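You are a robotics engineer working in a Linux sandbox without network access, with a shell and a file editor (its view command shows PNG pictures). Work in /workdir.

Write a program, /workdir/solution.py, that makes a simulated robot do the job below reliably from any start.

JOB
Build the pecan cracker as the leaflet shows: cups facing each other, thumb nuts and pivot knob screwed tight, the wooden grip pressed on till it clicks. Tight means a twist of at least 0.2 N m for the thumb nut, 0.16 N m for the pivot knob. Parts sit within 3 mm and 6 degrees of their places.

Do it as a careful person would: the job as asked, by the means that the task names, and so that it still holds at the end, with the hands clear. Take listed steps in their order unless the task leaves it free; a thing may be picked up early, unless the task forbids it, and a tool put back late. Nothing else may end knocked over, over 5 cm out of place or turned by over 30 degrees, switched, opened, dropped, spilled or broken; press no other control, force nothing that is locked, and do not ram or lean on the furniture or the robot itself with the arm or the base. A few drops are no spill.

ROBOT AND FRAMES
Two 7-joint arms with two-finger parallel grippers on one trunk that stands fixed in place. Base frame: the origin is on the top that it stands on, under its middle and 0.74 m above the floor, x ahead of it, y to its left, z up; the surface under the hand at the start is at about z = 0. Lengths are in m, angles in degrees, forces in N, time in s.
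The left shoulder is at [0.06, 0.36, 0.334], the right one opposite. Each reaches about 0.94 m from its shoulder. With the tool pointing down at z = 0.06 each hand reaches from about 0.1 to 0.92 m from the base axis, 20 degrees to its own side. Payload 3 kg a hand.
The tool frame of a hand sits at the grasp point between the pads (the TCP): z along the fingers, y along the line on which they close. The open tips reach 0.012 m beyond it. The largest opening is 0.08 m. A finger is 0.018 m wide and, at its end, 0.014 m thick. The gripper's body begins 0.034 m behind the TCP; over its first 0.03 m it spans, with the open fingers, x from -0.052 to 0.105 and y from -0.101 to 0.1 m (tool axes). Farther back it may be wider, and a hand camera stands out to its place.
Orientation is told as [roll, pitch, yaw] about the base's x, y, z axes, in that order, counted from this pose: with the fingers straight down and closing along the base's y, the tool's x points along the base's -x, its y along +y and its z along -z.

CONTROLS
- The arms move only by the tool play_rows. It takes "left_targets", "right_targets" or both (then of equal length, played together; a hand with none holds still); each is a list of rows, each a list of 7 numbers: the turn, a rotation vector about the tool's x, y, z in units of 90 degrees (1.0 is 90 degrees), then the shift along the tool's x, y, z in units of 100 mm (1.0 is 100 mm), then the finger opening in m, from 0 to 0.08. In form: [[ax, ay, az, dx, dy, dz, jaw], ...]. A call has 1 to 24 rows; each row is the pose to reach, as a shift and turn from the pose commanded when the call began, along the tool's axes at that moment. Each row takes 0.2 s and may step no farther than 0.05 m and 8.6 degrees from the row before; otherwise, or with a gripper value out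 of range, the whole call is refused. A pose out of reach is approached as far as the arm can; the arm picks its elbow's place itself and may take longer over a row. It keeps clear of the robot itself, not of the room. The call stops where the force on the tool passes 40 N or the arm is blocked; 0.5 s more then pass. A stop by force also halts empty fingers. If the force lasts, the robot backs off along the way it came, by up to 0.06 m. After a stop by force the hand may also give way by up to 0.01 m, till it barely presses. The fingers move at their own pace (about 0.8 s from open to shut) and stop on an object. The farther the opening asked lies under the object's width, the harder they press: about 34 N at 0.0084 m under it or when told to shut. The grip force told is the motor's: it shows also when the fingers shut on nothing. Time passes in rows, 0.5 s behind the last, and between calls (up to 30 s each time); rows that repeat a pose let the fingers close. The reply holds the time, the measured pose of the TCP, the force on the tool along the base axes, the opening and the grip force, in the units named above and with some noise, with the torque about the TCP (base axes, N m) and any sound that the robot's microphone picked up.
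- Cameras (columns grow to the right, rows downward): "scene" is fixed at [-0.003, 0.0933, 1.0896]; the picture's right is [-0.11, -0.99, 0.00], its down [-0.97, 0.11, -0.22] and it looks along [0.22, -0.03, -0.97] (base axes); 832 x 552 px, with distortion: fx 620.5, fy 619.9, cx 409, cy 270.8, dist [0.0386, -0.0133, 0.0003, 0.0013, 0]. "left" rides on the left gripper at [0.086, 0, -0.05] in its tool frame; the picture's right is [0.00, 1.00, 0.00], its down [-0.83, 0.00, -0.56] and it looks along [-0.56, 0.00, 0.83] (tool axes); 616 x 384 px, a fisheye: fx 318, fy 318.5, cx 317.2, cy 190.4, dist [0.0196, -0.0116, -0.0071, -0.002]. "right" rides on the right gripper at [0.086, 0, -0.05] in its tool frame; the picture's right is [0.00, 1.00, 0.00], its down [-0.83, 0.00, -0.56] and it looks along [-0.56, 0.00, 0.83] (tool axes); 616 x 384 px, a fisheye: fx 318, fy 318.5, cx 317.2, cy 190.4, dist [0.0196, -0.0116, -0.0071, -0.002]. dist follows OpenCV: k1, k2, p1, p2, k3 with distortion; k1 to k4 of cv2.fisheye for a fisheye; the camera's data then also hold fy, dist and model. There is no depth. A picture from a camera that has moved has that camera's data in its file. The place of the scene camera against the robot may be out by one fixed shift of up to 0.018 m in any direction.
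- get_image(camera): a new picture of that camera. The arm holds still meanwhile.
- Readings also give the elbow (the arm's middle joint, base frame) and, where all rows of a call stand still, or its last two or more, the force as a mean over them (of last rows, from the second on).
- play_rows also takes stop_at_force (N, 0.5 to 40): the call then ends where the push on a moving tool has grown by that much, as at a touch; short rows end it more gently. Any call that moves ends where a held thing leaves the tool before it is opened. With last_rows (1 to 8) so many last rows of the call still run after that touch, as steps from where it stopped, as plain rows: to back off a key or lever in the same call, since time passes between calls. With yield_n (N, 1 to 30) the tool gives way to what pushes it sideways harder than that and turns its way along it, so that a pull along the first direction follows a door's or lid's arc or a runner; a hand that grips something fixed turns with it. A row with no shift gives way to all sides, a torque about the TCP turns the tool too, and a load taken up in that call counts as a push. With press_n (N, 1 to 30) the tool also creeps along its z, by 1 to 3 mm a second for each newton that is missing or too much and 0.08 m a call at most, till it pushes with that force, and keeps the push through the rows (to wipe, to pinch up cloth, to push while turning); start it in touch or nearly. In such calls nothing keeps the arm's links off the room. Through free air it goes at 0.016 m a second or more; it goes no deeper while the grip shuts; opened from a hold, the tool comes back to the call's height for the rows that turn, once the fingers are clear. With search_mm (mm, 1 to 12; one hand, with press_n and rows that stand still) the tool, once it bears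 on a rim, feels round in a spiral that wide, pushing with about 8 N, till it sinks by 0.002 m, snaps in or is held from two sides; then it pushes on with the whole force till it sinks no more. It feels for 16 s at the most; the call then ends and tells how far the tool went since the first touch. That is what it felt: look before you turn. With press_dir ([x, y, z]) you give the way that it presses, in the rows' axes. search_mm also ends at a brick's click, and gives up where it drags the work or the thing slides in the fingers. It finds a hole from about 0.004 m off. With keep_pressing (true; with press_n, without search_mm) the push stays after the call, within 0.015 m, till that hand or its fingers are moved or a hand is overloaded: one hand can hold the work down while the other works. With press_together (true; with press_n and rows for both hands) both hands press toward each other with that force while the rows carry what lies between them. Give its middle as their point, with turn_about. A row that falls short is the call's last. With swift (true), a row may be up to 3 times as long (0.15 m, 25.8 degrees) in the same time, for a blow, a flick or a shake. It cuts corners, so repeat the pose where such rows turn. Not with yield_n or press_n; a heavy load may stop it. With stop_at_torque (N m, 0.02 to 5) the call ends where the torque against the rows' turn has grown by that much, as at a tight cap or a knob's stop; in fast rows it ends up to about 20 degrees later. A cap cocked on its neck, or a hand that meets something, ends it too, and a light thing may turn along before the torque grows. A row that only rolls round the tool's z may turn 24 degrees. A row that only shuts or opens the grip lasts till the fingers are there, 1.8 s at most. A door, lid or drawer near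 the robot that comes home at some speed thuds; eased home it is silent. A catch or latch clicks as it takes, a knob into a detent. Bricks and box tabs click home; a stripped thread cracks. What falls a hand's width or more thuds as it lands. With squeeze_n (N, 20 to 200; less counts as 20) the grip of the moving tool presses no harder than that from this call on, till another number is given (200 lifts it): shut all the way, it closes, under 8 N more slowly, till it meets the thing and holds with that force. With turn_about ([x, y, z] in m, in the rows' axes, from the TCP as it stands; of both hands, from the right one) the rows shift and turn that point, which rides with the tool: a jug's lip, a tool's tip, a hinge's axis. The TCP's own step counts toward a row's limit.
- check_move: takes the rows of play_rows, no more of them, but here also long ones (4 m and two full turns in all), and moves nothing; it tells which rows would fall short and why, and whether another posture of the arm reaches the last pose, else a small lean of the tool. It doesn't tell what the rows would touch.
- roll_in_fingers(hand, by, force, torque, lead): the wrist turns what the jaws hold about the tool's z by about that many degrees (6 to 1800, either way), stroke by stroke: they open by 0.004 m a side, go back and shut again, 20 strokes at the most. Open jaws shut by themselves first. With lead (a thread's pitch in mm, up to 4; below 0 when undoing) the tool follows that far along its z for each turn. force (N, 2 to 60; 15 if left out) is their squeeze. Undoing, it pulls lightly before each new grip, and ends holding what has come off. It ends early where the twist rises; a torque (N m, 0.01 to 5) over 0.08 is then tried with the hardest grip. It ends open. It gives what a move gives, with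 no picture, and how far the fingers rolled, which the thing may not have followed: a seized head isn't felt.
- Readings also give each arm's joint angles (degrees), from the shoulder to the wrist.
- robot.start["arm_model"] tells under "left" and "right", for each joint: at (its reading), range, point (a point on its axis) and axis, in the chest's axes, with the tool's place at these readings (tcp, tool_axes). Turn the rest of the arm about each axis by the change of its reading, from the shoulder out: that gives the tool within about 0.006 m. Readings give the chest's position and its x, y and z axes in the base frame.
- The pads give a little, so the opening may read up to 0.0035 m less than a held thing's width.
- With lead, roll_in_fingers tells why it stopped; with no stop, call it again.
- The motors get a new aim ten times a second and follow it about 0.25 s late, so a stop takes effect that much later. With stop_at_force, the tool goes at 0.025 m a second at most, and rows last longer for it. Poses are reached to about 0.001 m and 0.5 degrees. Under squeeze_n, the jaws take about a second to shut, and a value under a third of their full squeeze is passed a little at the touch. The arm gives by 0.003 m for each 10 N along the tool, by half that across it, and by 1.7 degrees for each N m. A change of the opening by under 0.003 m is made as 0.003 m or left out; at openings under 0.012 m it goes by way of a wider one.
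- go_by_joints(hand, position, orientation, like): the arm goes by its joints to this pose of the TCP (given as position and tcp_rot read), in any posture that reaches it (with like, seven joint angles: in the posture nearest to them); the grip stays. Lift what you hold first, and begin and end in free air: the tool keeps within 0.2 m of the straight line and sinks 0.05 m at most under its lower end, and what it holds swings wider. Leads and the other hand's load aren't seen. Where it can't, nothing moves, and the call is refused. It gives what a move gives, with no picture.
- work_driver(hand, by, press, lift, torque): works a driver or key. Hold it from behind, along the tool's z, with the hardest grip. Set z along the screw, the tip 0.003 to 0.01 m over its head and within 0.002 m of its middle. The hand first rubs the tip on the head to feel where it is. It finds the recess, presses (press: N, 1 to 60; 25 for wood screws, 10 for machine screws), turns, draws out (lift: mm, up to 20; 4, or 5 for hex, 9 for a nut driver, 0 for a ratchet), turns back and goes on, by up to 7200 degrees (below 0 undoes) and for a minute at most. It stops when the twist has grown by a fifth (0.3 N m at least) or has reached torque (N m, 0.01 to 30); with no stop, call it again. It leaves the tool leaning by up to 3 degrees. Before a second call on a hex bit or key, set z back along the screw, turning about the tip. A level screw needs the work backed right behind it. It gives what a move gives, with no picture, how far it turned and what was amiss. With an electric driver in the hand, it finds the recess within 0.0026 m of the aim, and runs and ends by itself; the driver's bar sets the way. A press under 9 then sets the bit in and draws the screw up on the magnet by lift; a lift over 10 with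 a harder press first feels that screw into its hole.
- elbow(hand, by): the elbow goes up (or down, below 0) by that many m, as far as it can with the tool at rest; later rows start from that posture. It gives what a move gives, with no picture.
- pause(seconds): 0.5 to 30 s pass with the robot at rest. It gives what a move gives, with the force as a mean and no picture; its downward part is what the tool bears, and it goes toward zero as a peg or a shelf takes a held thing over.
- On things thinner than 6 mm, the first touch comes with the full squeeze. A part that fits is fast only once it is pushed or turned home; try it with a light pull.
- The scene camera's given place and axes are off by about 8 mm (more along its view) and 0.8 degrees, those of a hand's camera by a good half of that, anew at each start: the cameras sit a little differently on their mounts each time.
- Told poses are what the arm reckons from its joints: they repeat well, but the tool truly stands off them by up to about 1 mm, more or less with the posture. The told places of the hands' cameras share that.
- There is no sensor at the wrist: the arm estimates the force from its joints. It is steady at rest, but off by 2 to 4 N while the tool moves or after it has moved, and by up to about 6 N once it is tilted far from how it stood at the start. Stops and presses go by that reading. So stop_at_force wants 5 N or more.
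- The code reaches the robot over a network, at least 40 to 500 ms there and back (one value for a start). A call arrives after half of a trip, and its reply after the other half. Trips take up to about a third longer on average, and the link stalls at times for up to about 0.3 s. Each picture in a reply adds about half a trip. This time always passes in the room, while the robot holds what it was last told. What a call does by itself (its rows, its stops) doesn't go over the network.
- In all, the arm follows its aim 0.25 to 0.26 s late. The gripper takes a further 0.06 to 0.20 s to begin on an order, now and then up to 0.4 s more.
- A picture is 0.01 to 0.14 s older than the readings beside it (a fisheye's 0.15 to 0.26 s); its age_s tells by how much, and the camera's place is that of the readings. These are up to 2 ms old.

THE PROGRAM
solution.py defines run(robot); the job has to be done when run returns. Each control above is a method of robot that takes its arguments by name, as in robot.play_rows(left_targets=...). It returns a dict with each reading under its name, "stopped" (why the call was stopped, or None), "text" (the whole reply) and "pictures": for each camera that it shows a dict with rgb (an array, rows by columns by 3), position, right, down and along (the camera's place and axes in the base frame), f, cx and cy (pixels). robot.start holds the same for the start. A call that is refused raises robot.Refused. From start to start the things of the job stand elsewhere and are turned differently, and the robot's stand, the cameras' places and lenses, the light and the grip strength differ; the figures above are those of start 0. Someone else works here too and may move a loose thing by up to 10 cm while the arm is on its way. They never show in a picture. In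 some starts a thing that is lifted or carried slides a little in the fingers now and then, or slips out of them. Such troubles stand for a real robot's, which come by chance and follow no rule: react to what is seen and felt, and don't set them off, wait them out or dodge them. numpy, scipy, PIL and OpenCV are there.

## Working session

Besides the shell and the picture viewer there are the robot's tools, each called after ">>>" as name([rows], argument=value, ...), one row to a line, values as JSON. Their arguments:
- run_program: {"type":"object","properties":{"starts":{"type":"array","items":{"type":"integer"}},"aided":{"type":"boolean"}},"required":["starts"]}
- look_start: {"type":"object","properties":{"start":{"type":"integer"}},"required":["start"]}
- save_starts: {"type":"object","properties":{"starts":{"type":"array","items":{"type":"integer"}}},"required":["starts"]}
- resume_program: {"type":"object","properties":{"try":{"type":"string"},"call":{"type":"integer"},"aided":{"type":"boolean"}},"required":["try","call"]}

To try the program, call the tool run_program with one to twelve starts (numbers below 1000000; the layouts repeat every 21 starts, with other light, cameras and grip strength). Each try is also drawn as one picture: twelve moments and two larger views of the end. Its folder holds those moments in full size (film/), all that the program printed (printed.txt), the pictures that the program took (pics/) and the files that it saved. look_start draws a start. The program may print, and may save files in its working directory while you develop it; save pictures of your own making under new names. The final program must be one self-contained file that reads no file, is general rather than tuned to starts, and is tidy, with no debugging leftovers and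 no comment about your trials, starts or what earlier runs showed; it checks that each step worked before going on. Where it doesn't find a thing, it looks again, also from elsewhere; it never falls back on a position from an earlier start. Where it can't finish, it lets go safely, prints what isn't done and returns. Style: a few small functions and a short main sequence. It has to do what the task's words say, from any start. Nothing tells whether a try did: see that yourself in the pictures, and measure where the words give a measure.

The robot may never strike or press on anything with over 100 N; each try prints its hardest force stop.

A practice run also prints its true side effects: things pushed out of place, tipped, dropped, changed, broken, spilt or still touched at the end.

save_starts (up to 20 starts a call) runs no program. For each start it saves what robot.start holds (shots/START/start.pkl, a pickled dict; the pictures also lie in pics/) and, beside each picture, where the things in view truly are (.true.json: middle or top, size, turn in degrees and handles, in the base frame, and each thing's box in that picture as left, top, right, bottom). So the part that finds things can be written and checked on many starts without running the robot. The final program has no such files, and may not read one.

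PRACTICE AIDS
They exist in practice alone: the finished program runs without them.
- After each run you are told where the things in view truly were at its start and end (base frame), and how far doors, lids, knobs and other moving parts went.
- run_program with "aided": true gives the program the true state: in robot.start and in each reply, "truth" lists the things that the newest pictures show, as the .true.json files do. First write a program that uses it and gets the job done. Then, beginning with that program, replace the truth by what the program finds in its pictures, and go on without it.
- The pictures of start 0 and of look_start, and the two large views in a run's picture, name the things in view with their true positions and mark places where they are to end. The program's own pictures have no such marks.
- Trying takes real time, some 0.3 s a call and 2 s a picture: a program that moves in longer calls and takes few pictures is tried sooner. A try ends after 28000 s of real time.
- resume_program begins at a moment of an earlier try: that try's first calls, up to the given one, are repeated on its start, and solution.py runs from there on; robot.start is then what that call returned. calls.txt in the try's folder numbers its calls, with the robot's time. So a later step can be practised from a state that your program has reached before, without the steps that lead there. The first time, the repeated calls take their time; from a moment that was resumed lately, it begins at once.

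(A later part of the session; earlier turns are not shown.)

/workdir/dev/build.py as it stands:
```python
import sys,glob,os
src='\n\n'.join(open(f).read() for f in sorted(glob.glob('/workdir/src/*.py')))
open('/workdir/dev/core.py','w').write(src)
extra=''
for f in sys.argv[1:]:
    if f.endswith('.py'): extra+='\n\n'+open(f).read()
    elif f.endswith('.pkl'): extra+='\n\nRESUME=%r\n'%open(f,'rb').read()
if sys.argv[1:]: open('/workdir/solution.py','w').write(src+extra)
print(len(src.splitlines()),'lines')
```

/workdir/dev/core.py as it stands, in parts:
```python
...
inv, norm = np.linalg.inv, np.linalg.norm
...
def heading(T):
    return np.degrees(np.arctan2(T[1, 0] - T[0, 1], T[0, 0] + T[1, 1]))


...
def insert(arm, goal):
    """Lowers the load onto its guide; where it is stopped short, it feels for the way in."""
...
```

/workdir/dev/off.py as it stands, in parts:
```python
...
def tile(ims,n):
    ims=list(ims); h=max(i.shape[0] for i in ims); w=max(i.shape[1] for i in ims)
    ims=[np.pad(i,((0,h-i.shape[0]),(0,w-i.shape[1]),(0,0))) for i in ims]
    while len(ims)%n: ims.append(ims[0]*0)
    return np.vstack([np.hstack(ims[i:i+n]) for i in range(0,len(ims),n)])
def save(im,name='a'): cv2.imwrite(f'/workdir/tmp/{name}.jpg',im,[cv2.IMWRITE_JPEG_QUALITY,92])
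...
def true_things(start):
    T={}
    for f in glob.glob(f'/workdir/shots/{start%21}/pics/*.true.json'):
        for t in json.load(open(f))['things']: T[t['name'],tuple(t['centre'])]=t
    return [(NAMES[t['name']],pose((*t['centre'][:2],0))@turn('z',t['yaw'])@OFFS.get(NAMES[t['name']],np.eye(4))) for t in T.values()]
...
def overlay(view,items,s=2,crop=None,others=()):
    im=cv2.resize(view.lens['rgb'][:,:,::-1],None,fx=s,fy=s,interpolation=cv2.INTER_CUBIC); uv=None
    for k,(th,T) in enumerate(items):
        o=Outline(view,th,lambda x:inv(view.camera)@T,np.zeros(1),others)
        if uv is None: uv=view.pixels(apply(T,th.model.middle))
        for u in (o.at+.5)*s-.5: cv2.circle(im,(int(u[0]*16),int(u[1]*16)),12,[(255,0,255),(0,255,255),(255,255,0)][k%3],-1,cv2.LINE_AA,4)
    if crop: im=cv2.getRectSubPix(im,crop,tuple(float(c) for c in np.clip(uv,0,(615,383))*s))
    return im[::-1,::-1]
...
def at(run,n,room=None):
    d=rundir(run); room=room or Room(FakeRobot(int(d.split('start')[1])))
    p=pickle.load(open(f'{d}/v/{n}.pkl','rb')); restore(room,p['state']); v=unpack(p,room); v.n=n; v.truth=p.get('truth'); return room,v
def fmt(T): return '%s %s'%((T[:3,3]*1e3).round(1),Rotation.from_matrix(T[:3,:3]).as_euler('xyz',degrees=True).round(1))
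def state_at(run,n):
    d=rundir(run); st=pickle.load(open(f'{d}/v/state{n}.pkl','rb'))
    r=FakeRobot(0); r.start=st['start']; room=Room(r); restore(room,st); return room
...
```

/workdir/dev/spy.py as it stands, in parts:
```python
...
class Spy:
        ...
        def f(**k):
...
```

```bash
cd /workdir/dev && export OPENBLAS_NUM_THREADS=1; timeout 500 python3 t5.py 17 18 19 20 2>&1; tail -n 4 ../tmp/t5a.txt; cd ..; python3 dev/build.py dev/spy.py; cat dev/sum.sh
```

```text
17 !!anvi:unseen!! RAM[l2.4>1.6] PLAT[l3.4>2.0] LEVE[l1.1>0.3] !!link:unseen!! 162 swings 35s
18 PAN[l3.0>2.5] ANVI[l2.2>1.3] ([ 35. -72.] 3.7 vs 10.8 40s) DRAG-ram[r3.7] NUT[r1.9>2.8] 140 swings 135s
19 ([76. 93.] 3.4 vs 52.5 36s) DRAG-plat[l3.4] SPAC[r3.4>0.5] LEVE[r1.8>0.3] KNOB[r3.5>2.6] GRIP[r0.4>1.6] 153 swings 107s
20 ANVI[r3.4>1.7] ([ -4. 240.] 8.7 vs 9.5 52s) RAM[r7.0>1.3] PLAT[l1.7>1.3] NUT[r1.8>3.0] KNOB[l1.2>2.4] GRIP[l0.6>0.4] 143 swings 141s
7 PAN[l4.5>2.6] PLAT[r6.9>1.9] NUT[r2.5>3.0] ([] 50.0 vs 10.2 9s) NUT[l7.7>3.0] LINK[r3.3>1.4] 184 swings 78s
8 ANVI[r0.7>1.2] RAM[l1.0>1.2] LEVE[r2.9>1.3] KNOB[l2.2>3.5] LINK[r3.1>1.8] GRIP[r3.3>2.0] 172 swings 67s
9 RAM[r3.0>2.1] PLAT[l5.8>2.1] SPAC[l1.5>1.6] ([-34.  21.] 4.4 vs 10.4 51s) DRAG-knob[l4.4] KNOB[l1.6>2.4] LINK[r3.6>2.6] GRIP[l0.6>0.8] 203 swings 203s
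10 ANVI[r1.4>2.0] NUT[r2.0>2.9] LINK[r3.8>0.8] GRIP[l0.5>0.7] GUAR[l2.3>1.4] 134 swings 70s
1866 lines
#!/bin/bash
# sum.sh run : troubles and oddities
for d in /workdir/runs/$1*; do echo "== $(basename $d) $(grep -h '^real' $d/log.txt)"; grep -h "^# .* install\|^# .* true_up\|MEASURED\|!!\|heard\|limit at\|REFUSED\|left the tool\|Error\|search_mm\|blocked" $d/log.txt | python3 -c "
import sys,re
last=None;n=''
out=[]
for l in sys.stdin:
    if 'REFUSED' in l: continue
    l=l.strip()
    if l.startswith('#'): n=l.split()[1]; continue
    if l.startswith('MEASURED'):
        m=re.search(r'([\d.]+) mm ([\d.]+) deg',l); t=re.search(r'TRUE \[(.*)\] yaw (\S+) tilt (\S+)',l)
        big=float(m[1])>1.4 or float(m[2])>1.5 or (t and (max(abs(float(x)) for x in t[1].split())>1.6 or float(t[3])>1))
        if not big: continue
    if l.startswith('!!'):
        k=l.split(' : ')[-1]
        if k==last: continue
        last=k
    else: last=None
    if l.startswith('>'): l=re.sub(r'@.*?T -?[\d.]+','',l); l=re.sub(r'\{.*\}','{}',l)
    out.append(n+' '+l[:150])
print(*out[:14],sep=chr(10))
"; done
```

>>> run_program(starts=[116,117,118,119,120,121,122,123,124,125,132,133])

```text
start 116: the program ran to its end; ended at 2726 s after 1466 calls; force stops 0; side effects: none; picture: runs/036_start116/film.png
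truly, at the start (base frame, m): cracker base middle [0.389, -0.009, 0.038], turned -101.0 degrees; shell pan middle [0.464, 0.238, 0.006], turned -65.0 degrees; anvil block middle [0.34, 0.402, 0.016], turned -139.0 degrees; ram bar middle [0.314, 0.282, 0.017], turned -10.0 degrees; keeper plate middle [0.291, -0.34, 0.004], turned 62.0 degrees; pivot spacer middle [0.147, 0.008, 0.01], turned 177.0 degrees; cracker lever middle [0.346, -0.247, 0.013], turned -95.0 degrees; toggle link middle [0.226, 0.041, 0.004], turned -69.0 degrees; shell guard middle [0.423, 0.34, 0.029], turned -8.0 degrees; thumb nut middle [0.091, 0.174, 0.007], turned -161.0 degrees; thumb nut middle [0.229, 0.142, 0.007], turned 79.0 degrees; thumb nut middle [0.183, 0.267, 0.007], turned -100.0 degrees; pivot knob middle [0.132, 0.068, 0.008], turned -128.0 degrees; lever grip middle [0.148, -0.252, 0.014], turned -158.0 degrees; leaflet middle [0.627, -0.04, 0.133], turned -92.0 degrees
truly, at the end (base frame, m): cracker base middle [0.361, -0.017, 0.038], turned -114.0 degrees; shell pan middle [0.383, 0.034, 0.033], turned 66.0 degrees; anvil block middle [0.402, 0.075, 0.043], turned -114.0 degrees; ram bar middle [0.359, -0.022, 0.056], turned -115.0 degrees; keeper plate middle [0.357, -0.028, 0.062], turned 66.0 degrees; pivot spacer middle [0.356, -0.134, 0.037], turned -103.0 degrees; cracker lever middle [0.293, -0.099, 0.06], turned -120.0 degrees; toggle link middle [0.226, 0.041, 0.004], turned -69.0 degrees; shell guard middle [0.423, 0.34, 0.029], turned -8.0 degrees; thumb nut middle [0.403, 0.079, 0.066], turned 134.0 degrees; thumb nut middle [0.382, -0.04, 0.073], turned -169.0 degrees; thumb nut middle [0.331, -0.017, 0.073], turned 109.0 degrees; pivot knob middle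 [0.356, -0.134, 0.065], turned 86.0 degrees; lever grip middle [0.148, -0.252, 0.014], turned -158.0 degrees
pivot knob: it is not on its thread
pivot knob: it slipped out of the fingers
pivot knob: it slipped out of the fingers
pivot knob: it slipped out of the fingers
pivot knob: the hand met something
pivot knob: it slipped out of the fingers
pivot knob: the hand met something
pivot knob: the hand met something
pivot knob: the hand met something
pivot knob: it slipped out of the fingers
pivot knob: it slipped out of the fingers
pivot knob: it slipped out of the fingers
Stopped at pivot knob: it slipped out of the fingers. Not fitted: pivot knob, toggle link, grip, shell guard

start 117: the program ran to its end; ended at 1660 s after 989 calls; force stops 0; side effects: none; picture: runs/036_start117/film.png
truly, at the start (base frame, m): cracker base middle [0.355, 0.05, 0.038], turned -90.0 degrees; shell pan middle [0.248, 0.38, 0.006], turned -16.0 degrees; anvil block middle [0.34, 0.341, 0.016], turned -99.0 degrees; ram bar middle [0.124, 0.189, 0.017], turned 104.0 degrees; keeper plate middle [0.295, -0.247, 0.004], turned 72.0 degrees; pivot spacer middle [0.216, -0.289, 0.01], turned 19.0 degrees; cracker lever middle [0.485, -0.105, 0.013], turned 10.0 degrees; toggle link middle [0.424, -0.3, 0.004], turned 79.0 degrees; shell guard middle [0.211, 0.219, 0.029], turned 0.0 degrees; thumb nut middle [0.148, 0.0, 0.007], turned 159.0 degrees; thumb nut middle [0.47, 0.275, 0.007], turned 50.0 degrees; thumb nut middle [0.298, -0.179, 0.007], turned -15.0 degrees; pivot knob middle [0.217, 0.014, 0.008], turned 64.0 degrees; lever grip middle [0.307, -0.392, 0.014], turned 110.0 degrees; leaflet middle [0.638, 0.131, 0.133], turned -93.0 degrees
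truly, at the end (base frame, m): cracker base middle [0.354, 0.05, 0.038], turned -90.0 degrees; shell pan middle [0.354, 0.104, 0.033], turned -90.0 degrees; anvil block middle [0.355, 0.149, 0.043], turned -90.0 degrees; ram bar middle [0.354, 0.034, 0.056], turned -91.0 degrees; keeper plate middle [0.355, 0.036, 0.062], turned 90.0 degrees; pivot spacer middle [0.396, -0.06, 0.037], turned -101.0 degrees; cracker lever middle [0.325, -0.061, 0.06], turned -90.0 degrees; toggle link middle [0.354, -0.034, 0.061], turned 90.0 degrees; shell guard middle [0.354, 0.105, 0.06], turned -90.0 degrees; thumb nut middle [0.326, 0.037, 0.073], turned -167.0 degrees; thumb nut middle [0.382, 0.037, 0.073], turned -154.0 degrees; thumb nut middle [0.354, 0.154, 0.066], turned 130.0 degrees; pivot knob middle [0.396, -0.06, 0.065], turned -28.0 degrees; lever grip middle [0.247, -0.061, 0.077], turned 75.0 degrees
shell guard: the hand does not reach there

start 118: the program ran to its end; ended at 1869 s after 1054 calls; force stops 0; side effects: none; picture: runs/036_start118/film.png
truly, at the start (base frame, m): cracker base middle [0.331, -0.051, 0.038], turned -74.0 degrees; shell pan middle [0.582, 0.212, 0.006], turned -91.0 degrees; anvil block middle [0.33, 0.259, 0.016], turned -42.0 degrees; ram bar middle [0.182, 0.149, 0.017], turned -95.0 degrees; keeper plate middle [0.137, -0.182, 0.004], turned 163.0 degrees; pivot spacer middle [0.118, -0.082, 0.01], turned -175.0 degrees; cracker lever middle [0.348, -0.3, 0.013], turned -70.0 degrees; toggle link middle [0.478, -0.06, 0.004], turned -92.0 degrees; shell guard middle [0.281, 0.36, 0.029], turned -86.0 degrees; thumb nut middle [0.518, 0.323, 0.007], turned 126.0 degrees; thumb nut middle [0.195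, 0.239, 0.007], turned 45.0 degrees; pivot knob middle [0.377, -0.458, 0.008], turned -129.0 degrees; lever grip middle [0.162, -0.275, 0.014], turned 27.0 degrees; leaflet middle [0.632, -0.115, 0.133], turned -91.0 degrees
truly, at the end (base frame, m): cracker base middle [0.331, -0.051, 0.038], turned -74.0 degrees; shell pan middle [0.317, 0.001, 0.033], turned -74.0 degrees; anvil block middle [0.304, 0.044, 0.043], turned -73.0 degrees; ram bar middle [0.335, -0.065, 0.056], turned -74.0 degrees; keeper plate middle [0.336, -0.064, 0.062], turned 106.0 degrees; pivot spacer middle [0.402, -0.145, 0.037], turned 3.0 degrees; cracker lever middle [0.334, -0.165, 0.06], turned -74.0 degrees; toggle link middle [0.354, -0.13, 0.061], turned -74.0 degrees; shell guard middle [0.317, 0.001, 0.06], turned 106.0 degrees; thumb nut middle [0.308, -0.071, 0.073], turned 126.0 degrees; thumb nut middle [0.302, 0.049, 0.066], turned 150.0 degrees; thumb nut middle [0.362, -0.056, 0.073], turned -74.0 degrees; pivot knob middle [0.402, -0.145, 0.065], turned 17.0 degrees; lever grip middle [0.259, -0.187, 0.077], turned -41.0 degrees
keeper plate: it is not where it was

start 119: the program ran to its end; ended at 1729 s after 1086 calls; force stops 0; side effects: none; picture: runs/036_start119/film.png
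truly, at the start (base frame, m): cracker base middle [0.344, -0.15, 0.038], turned 90.0 degrees; anvil block middle [0.44, 0.101, 0.016], turned 178.0 degrees; ram bar middle [0.197, -0.274, 0.017], turned 61.0 degrees; pivot spacer middle [0.252, -0.39, 0.01], turned 104.0 degrees; cracker lever middle [0.38, -0.356, 0.013], turned -82.0 degrees; toggle link middle [0.451, -0.479, 0.004], turned 173.0 degrees; shell guard middle [0.512, 0.194, 0.029], turned 29.0 degrees; thumb nut middle [0.472, -0.003, 0.007], turned 100.0 degrees; thumb nut middle [0.315, 0.239, 0.007], turned -5.0 degrees; thumb nut middle [0.18, -0.378, 0.007], turned 121.0 degrees; pivot knob middle [0.327, -0.448, 0.008], turned -133.0 degrees; lever grip middle [0.17, -0.485, 0.014], turned -102.0 degrees; leaflet middle [0.645, -0.22, 0.133], turned -85.0 degrees
truly, at the end (base frame, m): cracker base middle [0.342, -0.149, 0.038], turned 91.0 degrees; shell pan middle [0.343, -0.203, 0.033], turned 91.0 degrees; anvil block middle [0.344, -0.249, 0.043], turned 90.0 degrees; ram bar middle [0.343, -0.135, 0.056], turned 91.0 degrees; keeper plate middle [0.342, -0.137, 0.062], turned 91.0 degrees; pivot spacer middle [0.299, -0.04, 0.037], turned -104.0 degrees; cracker lever middle [0.371, -0.039, 0.06], turned 91.0 degrees; toggle link middle [0.342, -0.067, 0.061], turned -89.0 degrees; shell guard middle [0.343, -0.204, 0.06], turned 91.0 degrees; thumb nut middle [0.37, -0.136, 0.073], turned 127.0 degrees; thumb nut middle [0.344, -0.253, 0.066], turned -65.0 degrees; thumb nut middle [0.314, -0.137, 0.073], turned -14.0 degrees; pivot knob middle [0.299, -0.04, 0.065], turned 30.0 degrees; lever grip middle [0.449, -0.038, 0.077], turned -76.0 degrees

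start 120: the program ran to its end; ended at 1912 s after 1074 calls; force stops 0; side effects: none; picture: runs/036_start120/film.png
truly, at the start (base frame, m): cracker base middle [0.34, 0.033, 0.038], turned -91.0 degrees; shell pan middle [0.045, 0.147, 0.006], turned -65.0 degrees; anvil block middle [0.374, 0.279, 0.016], turned -5.0 degrees; ram bar middle [0.1, -0.068, 0.017], turned 7.0 degrees; keeper plate middle [0.206, -0.34, 0.004], turned -49.0 degrees; pivot spacer middle [0.211, 0.208, 0.01], turned -155.0 degrees; cracker lever middle [0.397, -0.197, 0.013], turned 69.0 degrees; toggle link middle [0.201, -0.134, 0.004], turned -124.0 degrees; shell guard middle [0.279, 0.329, 0.029], turned 77.0 degrees; thumb nut middle [0.413, 0.368, 0.007], turned 95.0 degrees; thumb nut middle [0.181, 0.328, 0.007], turned 2.0 degrees; thumb nut middle [0.285, 0.256, 0.007], turned 129.0 degrees; pivot knob middle [0.27, -0.239, 0.008], turned 52.0 degrees; lever grip middle [0.294, -0.304, 0.014], turned 89.0 degrees; leaflet middle [0.609, 0.101, 0.133], turned -97.0 degrees
truly, at the end (base frame, m): cracker base middle [0.339, 0.033, 0.038], turned -91.0 degrees; shell pan middle [0.341, 0.087, 0.033], turned -91.0 degrees; anvil block middle [0.341, 0.131, 0.043], turned -90.0 degrees; ram bar middle [0.339, 0.017, 0.056], turned -91.0 degrees; keeper plate middle [0.34, 0.02, 0.062], turned -91.0 degrees; pivot spacer middle [0.38, -0.078, 0.037], turned -50.0 degrees; cracker lever middle [0.307, -0.077, 0.06], turned -91.0 degrees; toggle link middle [0.338, -0.05, 0.061], turned -91.0 degrees; shell guard middle [0.341, 0.087, 0.06], turned 89.0 degrees; thumb nut middle [0.342, 0.137, 0.066], turned -115.0 degrees; thumb nut middle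 [0.367, 0.02, 0.073], turned 0.0 degrees; thumb nut middle [0.311, 0.021, 0.073], turned 109.0 degrees; pivot knob middle [0.379, -0.078, 0.065], turned 144.0 degrees; lever grip middle [0.229, -0.075, 0.077], turned 106.0 degrees
toggle link: it is not where it was

start 121: the program ran to its end; ended at 1926 s after 1165 calls; force stops 0; side effects: none; picture: runs/036_start121/film.png
truly, at the start (base frame, m): cracker base middle [0.319, 0.134, 0.038], turned -76.0 degrees; shell pan middle [0.43, 0.404, 0.006], turned 107.0 degrees; anvil block middle [0.358, 0.495, 0.016], turned 172.0 degrees; ram bar middle [0.234, 0.412, 0.017], turned 7.0 degrees; keeper plate middle [0.151, 0.215, 0.004], turned -165.0 degrees; pivot spacer middle [0.447, -0.138, 0.01], turned 76.0 degrees; cracker lever middle [0.486, -0.075, 0.013], turned -82.0 degrees; toggle link middle [0.301, -0.117, 0.004], turned 63.0 degrees; shell guard middle [0.207, 0.518, 0.029], turned 20.0 degrees; thumb nut middle [0.295, 0.525, 0.007], turned -1.0 degrees; thumb nut middle [0.14, 0.08, 0.007], turned -31.0 degrees; thumb nut middle [0.316, 0.339, 0.007], turned -144.0 degrees; pivot knob middle [0.198, -0.26, 0.008], turned -36.0 degrees; lever grip middle [0.083, 0.032, 0.014], turned -171.0 degrees; leaflet middle [0.63, 0.221, 0.133], turned -92.0 degrees
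truly, at the end (base frame, m): cracker base middle [0.318, 0.135, 0.038], turned -77.0 degrees; shell pan middle [0.306, 0.187, 0.033], turned -77.0 degrees; anvil block middle [0.297, 0.232, 0.043], turned -78.0 degrees; ram bar middle [0.322, 0.12, 0.056], turned -77.0 degrees; keeper plate middle [0.32, 0.122, 0.062], turned -77.0 degrees; pivot spacer middle [0.383, 0.037, 0.037], turned 165.0 degrees; cracker lever middle [0.314, 0.022, 0.06], turned -77.0 degrees; toggle link middle [0.337, 0.055, 0.061], turned 103.0 degrees; shell guard middle [0.306, 0.189, 0.06], turned -77.0 degrees; thumb nut middle [0.294, 0.116, 0.073], turned 77.0 degrees; thumb nut middle [0.349, 0.129, 0.073], turned 23.0 degrees; thumb nut middle [0.295, 0.237, 0.066], turned -152.0 degrees; pivot knob middle [0.384, 0.037, 0.065], turned 175.0 degrees; lever grip middle [0.238, 0.005, 0.077], turned -26.0 degrees

start 122: the program ran to its end; ended at 1977 s after 1126 calls; force stops 1, the hardest at 40 N; side effects: none; picture: runs/036_start122/film.png
truly, at the start (base frame, m): cracker base middle [0.344, -0.019, 0.038], turned -103.0 degrees; shell pan middle [0.315, 0.378, 0.006], turned -174.0 degrees; anvil block middle [0.125, 0.238, 0.016], turned -145.0 degrees; ram bar middle [0.183, -0.27, 0.017], turned 177.0 degrees; keeper plate middle [0.201, -0.326, 0.004], turned 92.0 degrees; pivot spacer middle [0.122, 0.043, 0.01], turned -119.0 degrees; cracker lever middle [0.374, -0.232, 0.013], turned -95.0 degrees; toggle link middle [0.079, -0.17, 0.004], turned 46.0 degrees; shell guard middle [0.254, 0.267, 0.029], turned -29.0 degrees; thumb nut middle [0.173, -0.015, 0.007], turned 120.0 degrees; thumb nut middle [0.553, 0.21, 0.007], turned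 122.0 degrees; thumb nut middle [0.347, 0.232, 0.007], turned 114.0 degrees; pivot knob middle [0.388, -0.297, 0.008], turned -108.0 degrees; lever grip middle [0.375, -0.388, 0.014], turned -52.0 degrees; leaflet middle [0.595, -0.122, 0.133], turned -95.0 degrees
truly, at the end (base frame, m): cracker base middle [0.343, -0.019, 0.038], turned -103.0 degrees; shell pan middle [0.356, 0.034, 0.033], turned -103.0 degrees; anvil block middle [0.365, 0.078, 0.043], turned -103.0 degrees; ram bar middle [0.339, -0.033, 0.056], turned -103.0 degrees; keeper plate middle [0.34, -0.031, 0.062], turned 77.0 degrees; pivot spacer middle [0.359, -0.135, 0.037], turned 109.0 degrees; cracker lever middle [0.289, -0.12, 0.06], turned -103.0 degrees; toggle link middle [0.325, -0.099, 0.061], turned 78.0 degrees; shell guard middle [0.354, 0.035, 0.06], turned -103.0 degrees; thumb nut middle [0.367, -0.038, 0.073], turned -177.0 degrees; thumb nut middle [0.312, -0.025, 0.073], turned -133.0 degrees; thumb nut middle [0.366, 0.083, 0.066], turned 135.0 degrees; pivot knob middle [0.359, -0.135, 0.065], turned 4.0 degrees; lever grip middle [0.213, -0.103, 0.077], turned -53.0 degrees
keeper plate: it slipped out of the fingers
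lever: it slipped out of the fingers

start 123: the program ran to its end; ended at 1938 s after 1151 calls; force stops 0; side effects: none; picture: runs/036_start123/film.png
truly, at the start (base frame, m): cracker base middle [0.364, 0.161, 0.038], turned -94.0 degrees; shell pan middle [0.392, 0.405, 0.006], turned -105.0 degrees; anvil block middle [0.291, 0.483, 0.016], turned -8.0 degrees; ram bar middle [0.147, 0.251, 0.017], turned 51.0 degrees; keeper plate middle [0.211, 0.095, 0.004], turned 59.0 degrees; pivot spacer middle [0.212, -0.003, 0.01], turned 44.0 degrees; cracker lever middle [0.187, -0.131, 0.013], turned -40.0 degrees; toggle link middle [0.332, -0.09, 0.004], turned 97.0 degrees; shell guard middle [0.381, 0.486, 0.029], turned -106.0 degrees; thumb nut middle [0.237, 0.252, 0.007], turned -81.0 degrees; thumb nut middle [0.51, 0.366, 0.007], turned 37.0 degrees; thumb nut middle [0.252, 0.369, 0.007], turned 54.0 degrees; pivot knob middle [0.372, -0.211, 0.008], turned -96.0 degrees; lever grip middle [0.437, -0.165, 0.014], turned -46.0 degrees; leaflet middle [0.637, 0.029, 0.133], turned -95.0 degrees
truly, at the end (base frame, m): cracker base middle [0.363, 0.161, 0.038], turned -94.0 degrees; shell pan middle [0.366, 0.215, 0.033], turned 86.0 degrees; anvil block middle [0.371, 0.259, 0.043], turned -94.0 degrees; ram bar middle [0.362, 0.145, 0.056], turned -94.0 degrees; keeper plate middle [0.363, 0.147, 0.062], turned -94.0 degrees; pivot spacer middle [0.397, 0.048, 0.037], turned 131.0 degrees; cracker lever middle [0.325, 0.053, 0.06], turned -94.0 degrees; toggle link middle [0.357, 0.078, 0.061], turned 85.0 degrees; shell guard middle [0.366, 0.215, 0.06], turned -94.0 degrees; thumb nut middle [0.334, 0.15, 0.073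], turned -10.0 degrees; thumb nut middle [0.39, 0.146, 0.073], turned -25.0 degrees; thumb nut middle [0.371, 0.264, 0.066], turned 64.0 degrees; pivot knob middle [0.397, 0.048, 0.065], turned -49.0 degrees; lever grip middle [0.248, 0.059, 0.077], turned -80.0 degrees
ram: the hand does not reach there
thumb nut: it slipped out of the fingers

start 124: the program ran to its end; ended at 2505 s after 1371 calls; force stops 0; side effects: none; picture: runs/036_start124/film.png
truly, at the start (base frame, m): cracker base middle [0.41, -0.143, 0.038], turned 96.0 degrees; shell pan middle [0.133, -0.132, 0.006], turned -89.0 degrees; anvil block middle [0.323, 0.215, 0.016], turned 72.0 degrees; ram bar middle [0.25, -0.262, 0.017], turned 92.0 degrees; keeper plate middle [0.089, -0.235, 0.004], turned 59.0 degrees; pivot spacer middle [0.204, -0.428, 0.01], turned 80.0 degrees; cracker lever middle [0.327, -0.406, 0.013], turned -96.0 degrees; toggle link middle [0.441, -0.505, 0.004], turned -111.0 degrees; shell guard middle [0.26, 0.074, 0.029], turned 156.0 degrees; thumb nut middle [0.433, 0.144, 0.007], turned 69.0 degrees; thumb nut middle [0.198, -0.033, 0.007], turned -179.0 degrees; thumb nut middle [0.367, 0.129, 0.007], turned -100.0 degrees; pivot knob middle [0.242, -0.544, 0.008], turned 116.0 degrees; lever grip middle [0.483, -0.34, 0.014], turned 7.0 degrees; leaflet middle [0.626, -0.075, 0.133], turned -88.0 degrees
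truly, at the end (base frame, m): cracker base middle [0.41, -0.143, 0.038], turned 96.0 degrees; shell pan middle [0.415, -0.197, 0.033], turned 96.0 degrees; anvil block middle [0.42, -0.242, 0.043], turned 97.0 degrees; ram bar middle [0.408, -0.127, 0.056], turned 96.0 degrees; keeper plate middle [0.408, -0.13, 0.062], turned -84.0 degrees; pivot spacer middle [0.357, -0.038, 0.037], turned 58.0 degrees; cracker lever middle [0.428, -0.031, 0.06], turned 96.0 degrees; toggle link middle [0.401, -0.061, 0.061], turned -84.0 degrees; shell guard middle [0.415, -0.197, 0.06], turned 96.0 degrees; thumb nut middle [0.436, -0.127, 0.073], turned 150.0 degrees; thumb nut middle [0.42, -0.246, 0.066], turned 5.0 degrees; thumb nut middle [0.38, -0.133, 0.073], turned 17.0 degrees; pivot knob middle [0.357, -0.038, 0.065], turned 109.0 degrees; lever grip middle [0.506, -0.022, 0.077], turned 115.0 degrees
keeper plate: the place is out of reach

start 125: the program ran to its end; ended at 1601 s after 695 calls; force stops 5, the hardest at 114 N; side effects: none; picture: runs/036_start125/film.png
truly, at the start (base frame, m): cracker base middle [0.351, 0.057, 0.038], turned -89.0 degrees; shell pan middle [0.125, 0.155, 0.006], turned 65.0 degrees; anvil block middle [0.186, 0.402, 0.016], turned 125.0 degrees; ram bar middle [0.468, 0.072, 0.017], turned -88.0 degrees; keeper plate middle [0.336, -0.159, 0.004], turned 130.0 degrees; pivot spacer middle [0.461, -0.15, 0.01], turned -77.0 degrees; cracker lever middle [0.243, -0.245, 0.013], turned 87.0 degrees; toggle link middle [0.238, -0.166, 0.004], turned 24.0 degrees; shell guard middle [0.526, 0.322, 0.029], turned -5.0 degrees; thumb nut middle [0.259, 0.335, 0.007], turned 82.0 degrees; thumb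 nut middle [0.399, 0.331, 0.007], turned -31.0 degrees; thumb nut middle [0.377, 0.274, 0.007], turned -126.0 degrees; lever grip middle [0.211, -0.073, 0.014], turned 91.0 degrees; leaflet middle [0.612, 0.038, 0.133], turned -92.0 degrees
truly, at the end (base frame, m): cracker base middle [0.351, 0.057, 0.038], turned -89.0 degrees; shell pan middle [0.349, 0.111, 0.033], turned 91.0 degrees; anvil block middle [0.349, 0.155, 0.043], turned -88.0 degrees; ram bar middle [0.55, 0.003, 0.017], turned -5.0 degrees; keeper plate middle [0.336, -0.159, 0.004], turned 130.0 degrees; pivot spacer middle [0.461, -0.15, 0.01], turned -77.0 degrees; cracker lever middle [0.243, -0.245, 0.013], turned 87.0 degrees; toggle link middle [0.238, -0.166, 0.004], turned 24.0 degrees; shell guard middle [0.509, 0.437, 0.029], turned -5.0 degrees; thumb nut middle [0.259, 0.335, 0.007], turned 82.0 degrees; thumb nut middle [0.399, 0.331, 0.007], turned -31.0 degrees; thumb nut middle [0.377, 0.274, 0.007], turned -126.0 degrees; pivot knob middle [0.116, -0.185, 0.008], turned 103.0 degrees; lever grip middle [0.211, -0.073, 0.014], turned 91.0 degrees
ram: the hand met something
ram: the hand met something
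ram: the hand met something
ram: the hand met something
ram: the hand met something
ram: the hand met something
ram: the hand met something
ram: the hand met something
ram: the hand met something
ram: the hand met something
ram: the hand met something
ram: the hand met something
Stopped at ram: the hand met something. Not fitted: ram, keeper plate, thumb nut, thumb nut, thumb nut, spacer, lever, pivot knob, toggle link, grip, shell guard

start 132: the program ran to its end; ended at 1960 s after 1102 calls; force stops 0; side effects: none; picture: runs/036_start132/film.png
truly, at the start (base frame, m): cracker base middle [0.351, -0.022, 0.038], turned -93.0 degrees; shell pan middle [0.03, 0.213, 0.006], turned 122.0 degrees; anvil block middle [0.257, 0.174, 0.016], turned -19.0 degrees; ram bar middle [0.096, 0.12, 0.017], turned -155.0 degrees; keeper plate middle [0.235, -0.259, 0.004], turned -2.0 degrees; pivot spacer middle [0.489, -0.098, 0.01], turned 132.0 degrees; cracker lever middle [0.378, -0.3, 0.013], turned 93.0 degrees; toggle link middle [0.255, -0.423, 0.004], turned 173.0 degrees; shell guard middle [0.495, 0.299, 0.029], turned 134.0 degrees; thumb nut middle [0.414, 0.175, 0.007], turned 1.0 degrees; thumb nut middle [0.347, 0.182, 0.007], turned 88.0 degrees; thumb nut middle [0.367, 0.318, 0.007], turned 125.0 degrees; pivot knob middle [0.101, -0.079, 0.008], turned 120.0 degrees; lever grip middle [0.454, -0.405, 0.014], turned -62.0 degrees; leaflet middle [0.639, 0.022, 0.133], turned -86.0 degrees
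truly, at the end (base frame, m): cracker base middle [0.35, -0.021, 0.038], turned -93.0 degrees; shell pan middle [0.352, 0.032, 0.033], turned -93.0 degrees; anvil block middle [0.356, 0.077, 0.043], turned -93.0 degrees; ram bar middle [0.349, -0.037, 0.056], turned -93.0 degrees; keeper plate middle [0.349, -0.034, 0.062], turned -93.0 degrees; pivot spacer middle [0.386, -0.133, 0.037], turned 11.0 degrees; cracker lever middle [0.315, -0.13, 0.06], turned -93.0 degrees; toggle link middle [0.345, -0.104, 0.061], turned -93.0 degrees; shell guard middle [0.353, 0.032, 0.06], turned 87.0 degrees; thumb nut middle [0.321, -0.033, 0.073], turned -150.0 degrees; thumb nut middle [0.377, -0.036, 0.073], turned -128.0 degrees; thumb nut middle [0.356, 0.082, 0.066], turned -70.0 degrees; pivot knob middle [0.386, -0.134, 0.065], turned -141.0 degrees; lever grip middle [0.237, -0.125, 0.077], turned 87.0 degrees
shell pan: the hand met something
shell pan: the hand met something
shell pan: the hand met something
grip: it is not where it was

start 133: the program ran to its end; ended at 2142 s after 1221 calls; force stops 0; side effects: none; picture: runs/036_start133/film.png
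truly, at the start (base frame, m): cracker base middle [0.355, 0.05, 0.038], turned -90.0 degrees; shell pan middle [0.221, 0.276, 0.006], turned 135.0 degrees; anvil block middle [0.583, 0.312, 0.016], turned 23.0 degrees; ram bar middle [0.341, -0.256, 0.017], turned 173.0 degrees; keeper plate middle [0.042, -0.121, 0.004], turned 42.0 degrees; pivot spacer middle [0.219, 0.082, 0.01], turned 155.0 degrees; cracker lever middle [0.344, -0.174, 0.013], turned 89.0 degrees; toggle link middle [0.271, -0.398, 0.004], turned -27.0 degrees; shell guard middle [0.458, 0.381, 0.029], turned -104.0 degrees; thumb nut middle [0.333, 0.43, 0.007], turned -36.0 degrees; thumb nut middle [0.166, 0.392, 0.007], turned 158.0 degrees; thumb nut middle [0.414, 0.252, 0.007], turned -10.0 degrees; pivot knob middle [0.188, -0.059, 0.008], turned -63.0 degrees; lever grip middle [0.195, -0.276, 0.014], turned -123.0 degrees; leaflet middle [0.583, -0.04, 0.133], turned -94.0 degrees
truly, at the end (base frame, m): cracker base middle [0.354, 0.05, 0.038], turned -90.0 degrees; shell pan middle [0.355, 0.103, 0.033], turned -90.0 degrees; anvil block middle [0.355, 0.148, 0.043], turned -90.0 degrees; ram bar middle [0.355, 0.034, 0.056], turned -90.0 degrees; keeper plate middle [0.354, 0.035, 0.062], turned 90.0 degrees; pivot spacer middle [0.396, -0.061, 0.037], turned 102.0 degrees; cracker lever middle [0.325, -0.06, 0.06], turned -90.0 degrees; toggle link middle [0.355, -0.033, 0.061], turned -90.0 degrees; shell guard middle [0.355, 0.102, 0.06], turned 89.0 degrees; thumb nut middle [0.355, 0.154, 0.066], turned 132.0 degrees; thumb nut middle [0.382, 0.036, 0.073], turned 23.0 degrees; thumb nut middle [0.326, 0.037, 0.073], turned 80.0 degrees; pivot knob middle [0.396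, -0.061, 0.065], turned 51.0 degrees; lever grip middle [0.247, -0.06, 0.077], turned -62.0 degrees
thumb nut: it is stuck
thumb nut: it slipped out of the fingers
thumb nut: it slipped out of the fingers
shell guard: it is not where it was
```

```bash
cd /workdir; grep -n "force\b.*passed\|blocked\|stopped\|!! TROUBLE in pick\|out of reach" runs/036_start125/log.txt | cut -c1-330 | head -30
```

```text
311:    > 270 504s r play_rows 23x[ 0.2  0.2 45.6] {'stop_at_force': 8} @ [349.6 161.2  58.2] [-0.3, -0.2, -88.9] w40.1 F [0.7, 0.1, -2.5] T -0.09 [26, 40, 35, 114, -37, 38, -186] stopped in row 22 (right hand): the force on the tool changed by as much as was asked; the commanded pose now lies on the row's line, as far along as 
312:    > 271 514s r play_rows 1x[0. 0. 0.] {'press_n': 8, 'search_mm': 3, 'press_dir': [0.0034906514152238544, 0.00523593193213612, 0.9999801999887294]} @ [348.8 160.9  52.6] [0.0, -0.1, -88.2] w40.1 F [-1.3, 0.3, -0.3] T -0.14 [26, 41, 35, 114, -39, 37, -186] the right tool went since the first touch: [-0.0009, -0.0008, -0.005
355:    > 302 589s l play_rows 15x[-0.3 -0.2 56.6] {'stop_at_force': 8} @ [468.2  86.4  50.7] [0.1, 0.0, -88.1] w27.1 F [2.1, -0.9, 0.7] T -0.16 [32, 23, 1, 138, -2, 19, -53] stopped in row 7 (left hand): the force on the tool changed by as much as was asked; the commanded pose now lies on the row's line, as far along as the too
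356:!! TROUBLE in pick ram : the hand met something
374:    > 313 623s r go_by_joints   @ [ 571.9 -138.3  232.3] [-0.8, 10.2, 58.8] w48.0 F [0.1, 0.3, 0.7] T -0.04 [28, 12, -3, 116, -7, 60, -30] stopped (right hand): the force on the tool passed its limit at 114 N (the readings are from after the stop); the commanded pose is now the measured one
383:    > 322 638s l play_rows 15x[-15.3  -0.1  54.6] {'stop_at_force': 8} @ [468.8  79.6  49.3] [-0.3, 15.1, 91.8] w27.1 F [0.6, 2.7, -0.1] T -0.25 [14, 25, 20, 141, 28, 8, 96] stopped in row 8 (left hand): the force on the tool changed by as much as was asked; the commanded pose now lies on the row's line, as far along as the 
384:!! TROUBLE in pick ram : the hand met something
404:    > 335 686s r go_by_joints   @ [ 576.5 -116.6  208. ] [16.9, -1.3, -167.1] w48.0 F [0.1, -0.2, 0.0] T -0.05 [6, 17, 25, 116, -28, 58, -146] stopped (right hand): the force on the tool passed its limit at 50 N (the readings are from after the stop); the commanded pose is now the measured one
405:    > 336 688s r go_by_joints   @ [571.3 -59.2 192.6] [10.9, 0.5, -146.9] w48.0 F [0.8, -1.9, 3.6] T -0.17 [5, 20, 30, 116, -28, 49, -161] stopped (right hand): the force on the tool passed its limit at 53 N (the readings are from after the stop); the commanded pose is now the measured one
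406:    > 337 690s r go_by_joints   @ [554.  -18.2 186.4] [5.9, 4.9, -173.8] w54.0 F [1.4, 1.0, 3.6] T -0.07 [14, 20, 23, 116, -22, 46, -135] stopped (right hand): the force on the tool passed its limit at 64 N (the readings are from after the stop); the commanded pose is now the measured one
415:    > 346 706s l play_rows 15x[14.7  0.6 55.5] {'stop_at_force': 8} @ [459.7  80.4  44.9] [0.3, -14.9, -95.2] w27.1 F [1.8, 1.7, -1.2] T -0.19 [11, 25, 23, 141, 24, 9, -87] stopped in row 10 (left hand): the force on the tool changed by as much as was asked; the commanded pose now lies on the row's line, as far along as the 
416:!! TROUBLE in pick ram : the hand met something
472:    > 397 802s r go_by_joints   @ [ 572.7 -118.3  219.1] [-0.3, 0.4, -58.2] w54.7 F [0.0, -0.3, 0.5] T -0.03 [23, 11, 2, 122, 0, 47, 84] stopped (right hand): the force on the tool passed its limit at 113 N (the readings are from after the stop); the commanded pose is now the measured one
514:    > 430 909s l play_rows 15x[ 0.7 -0.1 57.7] {'stop_at_force': 8} @ [498.6 -17.   58.3] [0.6, 0.0, -94.4] w36.0 F [0.0, 3.5, -0.8] T -0.16 [42, 31, -1, 121, 0, 28, -54] stopped in row 6 (left hand): the force on the tool changed by as much as was asked; the commanded pose now lies on the row's line, as far along as the too
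515:!! TROUBLE in pick ram : the hand met something
537:    > 446 954s r play_rows 15x[-0.2 -0.2 57.6] {'stop_at_force': 8} @ [498.3 -16.8  50.3] [-0.5, -0.3, 85.2] w35.8 F [1.1, -0.5, -0.1] T -0.08 [39, 30, -1, 125, 1, 25, -48] stopped in row 8 (right hand): the force on the tool changed by as much as was asked; the commanded pose now lies on the row's line, as far along as the 
538:!! TROUBLE in pick ram : the hand met something
561:    > 463 1001s l play_rows 15x[-0.7 -0.  57.2] {'stop_at_force': 8} @ [498.  -17.7  32.6] [0.0, 0.1, 85.4] w36.0 F [0.7, 3.0, 0.3] T -0.01 [73, 40, -30, 117, 37, 32, 101] stopped in row 13 (left hand): the force on the tool changed by as much as was asked; the commanded pose now lies on the row's line, as far along as the t
562:!! TROUBLE in pick ram : the hand met something
635:    > 529 1149s r play_rows 15x[-0.2 -0.3 57. ] {'stop_at_force': 8} @ [498.3 -17.7  31.6] [0.1, 0.0, -94.5] w35.8 F [0.6, -0.1, -1.0] T -0.15 [74, 39, -34, 121, 42, 31, 104] stopped in row 13 (right hand): the force on the tool changed by as much as was asked; the commanded pose now lies on the row's line, as far along as t
636:!! TROUBLE in pick ram : the hand met something
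658:    > 544 1198s r play_rows 15x[24.1  0.5 51.9] {'stop_at_force': 8} @ [500.    8.   26.4] [0.0, -24.9, 85.3] w35.8 F [1.4, 0.3, -0.7] T -0.13 [0, 42, 33, 129, -7, 1, -55] stopped in row 15 (right hand): the force on the tool changed by as much as was asked; the commanded pose now lies on the row's line, as far along as the 
659:!! TROUBLE in pick ram : the hand met something
683:    > 561 1255s l play_rows 15x[-15.4   0.3  55.5] {'stop_at_force': 8} @ [500.8   5.6  17.1] [0.6, 14.9, -94.4] w36.0 F [2.4, 1.2, 0.1] T -0.18 [46, 38, -5, 114, -16, 38, -40] stopped in row 15 (left hand): the force on the tool changed by as much as was asked; the commanded pose now lies on the row's line, as far along as 
684:!! TROUBLE in pick ram : the hand met something
751:    > 620 1389s l play_rows 15x[-28.4  -0.9  49.2] {'stop_at_force': 8} @ [500.9   7.   37.2] [-0.2, 30.3, 85.3] w36.0 F [-0.1, 0.9, -0.1] T -0.29 [7, 36, 31, 126, 52, 12, 66] stopped in row 11 (left hand): the force on the tool changed by as much as was asked; the commanded pose now lies on the row's line, as far along as t
752:!! TROUBLE in pick ram : the hand met something
796:    > 651 1474s r play_rows 17x[-8.8  0.6 31.2] {'stop_at_force': 8} @ [559.8  -0.5  27.9] [-0.5, 15.1, -4.8] w18.0 F [-0.6, 0.3, -1.2] T -0.26 [30, 44, 4, 100, 8, 49, 32] stopped in row 12 (right hand): the force on the tool changed by as much as was asked; the commanded pose now lies on the row's line, as far along as the 
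810:    > 662 1497s l play_rows 15x[-0.4 -0.6 56.4] {'stop_at_force': 8} @ [587.7  -1.7  25.5] [0.0, -0.6, -4.9] w36.0 F [1.1, 0.8, 0.7] T 0.02 [34, 42, 0, 105, 0, 32, 30] stopped in row 15 (left hand): the force on the tool changed by as much as was asked; the commanded pose now lies on the row's line, as far along as the tool 
811:!! TROUBLE in pick ram : the hand met something
```

View /workdir/runs/036_start125/film.png

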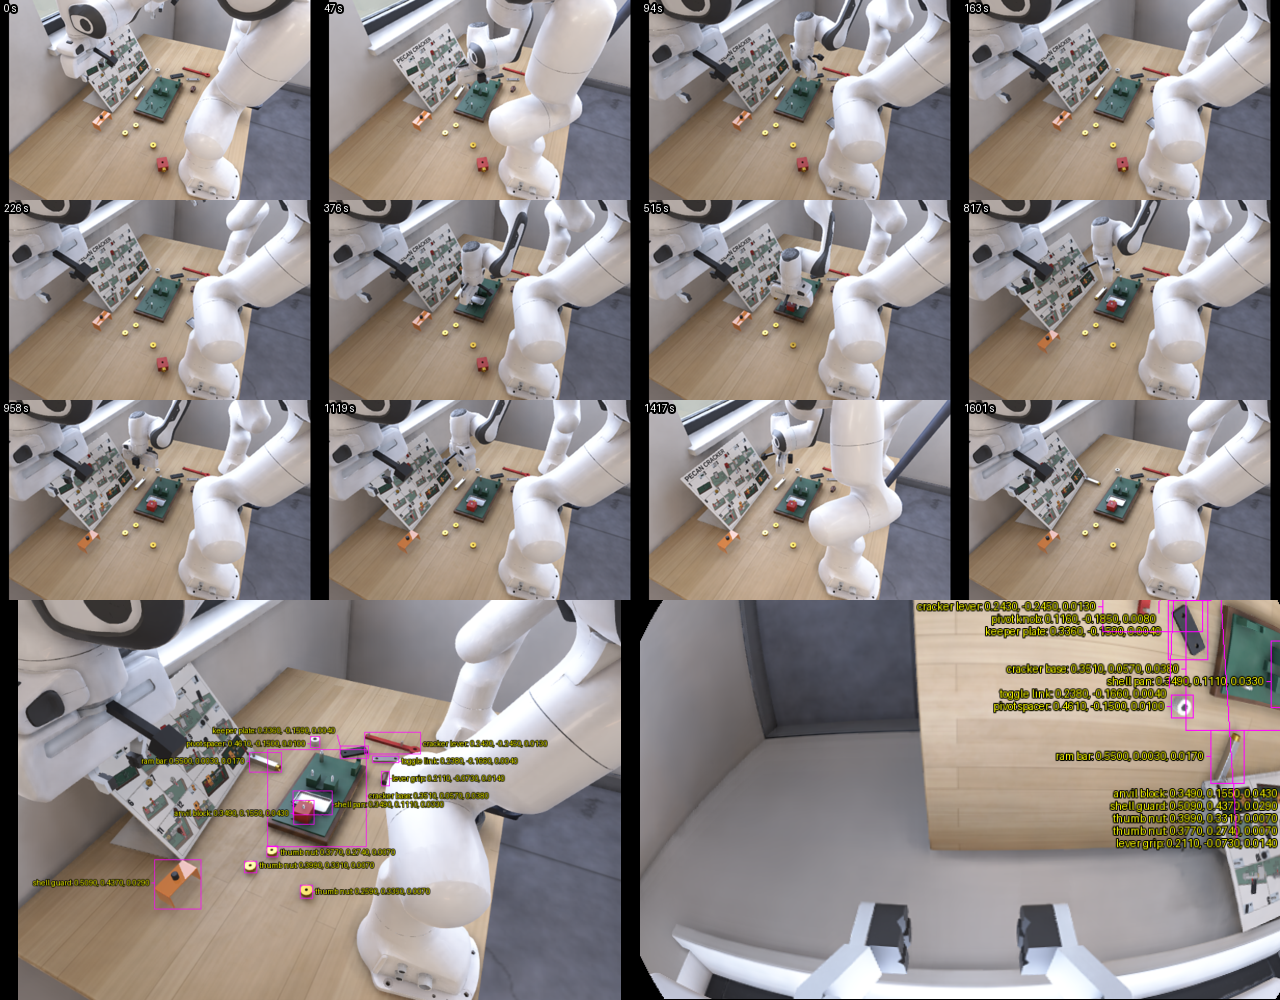

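```bash
cd /workdir && grep -n "leaflet" runs/036_start125/log.txt | cut -c1-200; cat > tmp/q.py <<'E'
import sys; sys.path.insert(0,'/workdir/dev')
from off import *
room=state_at('036_start125',sorted(int(f.split('state')[1][:-4]) for f in glob.glob('/workdir/runs/036_start125/v/state*'))[0]); print(fmt(room.leaflet.pose))
ims=[]
for n in sorted(int(os.path.basename(f)[:-4]) for f in glob.glob('/workdir/runs/036_start125/v/[0-9]*'))[:2]:
    r,v=at('036_start125',n); ims.append(overlay(v,[(room.leaflet,room.leaflet.pose)],1))
save(tile(ims,2),'b')
for d in sorted(glob.glob('/workdir/runs/03[26]_*')+glob.glob('/workdir/runs/02[79]_*')):
    st=int(d.split('start')[1]); f=sorted(int(f.split('state')[1][:-4]) for f in glob.glob(d+'/v/state*'))
    r=state_at(os.path.basename(d),f[0]); T=[T for n,T in true_things(st) if n=='leaflet']
    if T: print(st,((inv(T[0])@r.leaflet.pose)[:2,3]*1e3).round(),round(heading(inv(T[0])@r.leaflet.pose)),end='; ')
E
python3 tmp/q.py; sed -n '/^def proposals/,/^def [a-z]*(.*$/p' src/c_vision.py
```

```text
13:   fit leaflet [10] (6, 6, 5) -> 0.49 moved [ 0.5 -1.8  1.5] [-0. -0.  0.]
71:   fit leaflet [27, 30, 33, 37, 41, 45, 65, 68, 71, 81] (5, 5, 0) -> 0.78 moved [ 0.5 -0.3  0. ] [-0.   0.  -0.4]
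[ 337.  -479.3    0. ] [-0.   0.  -0.3]
1 [6. 2.] 0; 11 [ 497. -233.] 92; 12 [-11.   3.] 0; 14 [8. 2.] 0; 17 [2. 1.] 0; 19 [9. 1.] -1; 2 [-12.   2.] 0; 3 [9. 2.] 0; 7 [8. 1.] 0; 8 [-2.  2.] 0; 22 [5. 1.] 1; 27 [-6.  2.] 0; 30 [0. 2.] -1; 32 [8. 1.] 0; 33 [-1.  2.] 0; 35 [1. 2.] 0; 36 [0. 1.] 0; 39 [-8.  3.] 0; 40 [-0.  2.] -1; 41 [5. 1.] 0; 112 [-7.  1.] 0; 116 [-6.  0.] 0; 117 [-2.  2.] 0; 118 [1. 2.] 0; 119 [1. 1.] 0; 120 [-1.  0.] 0; 121 [-0.  4.] 0; 122 [-4.  1.] 0; 123 [-10.   2.] 0; 124 [-1.  1.] -1; 125 [ 527. -257.] 92; 132 [10.  2.] 0; 133 [-7.  1.] 0; def proposals(thing, lying, views, count, cells=TABLE):
    """The likeliest poses of a thing that lies so, by its outline and its colour."""
    height, points, tangents, outward = top_outline(thing, lying)
    layers = mosaic(views, cells, height)
    layers = np.dstack([layers[..., :2], likeness(layers[..., 2:], thing.colour.split()[0])])
    middle = (points.min(0) + points.max(0)) / 2
    reach = int(norm(points - middle, axis=1).max() / CELL) + 4
    layers = cv2.GaussianBlur(np.pad(layers, ((reach, reach), (reach, reach), (0, 0))), (0, 0), 0.3 + reach / 60)
    period = 360 / len(thing.turns) if abs(lying[2, 2]) > 0.9 else 360
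    found = []
    for yaw in np.arange(0, period, max(140 / reach, 3)):
        R, template = turn('z', yaw)[:2, :2], np.zeros((2 * reach + 1, 2 * reach + 1, 3), np.float32)
        for offset, values in ((0, np.c_[-doubled(tangents @ R.T), 0 * points[:, 0]]), (-3, UP / 2), (4, -UP / 2)):
            x, y = np.rint((points - middle + offset * MM * outward) @ R.T / CELL).astype(int).T + reach
            np.add.at(template, (y, x), values)
        scores = cv2.matchTemplate(layers, template, cv2.TM_CCORR)
        for _ in range(count):
            _, score, _, (x, y) = cv2.minMaxLoc(scores)
            cv2.circle(scores, (x, y), 8, 0, -1)
            found.append((score, pose((*cells[y, x] - R @ middle, 0)) @ turn('z', yaw) @ lying))
    best = []
    for _, T in sorted(found, key=lambda item: -item[0]):
        if len(best) < count and not any(thing.is_near(T, other, 20, 25) for other in best):
            best.append(T)
    return best


def nearest(views, thing, T, count=3):
```

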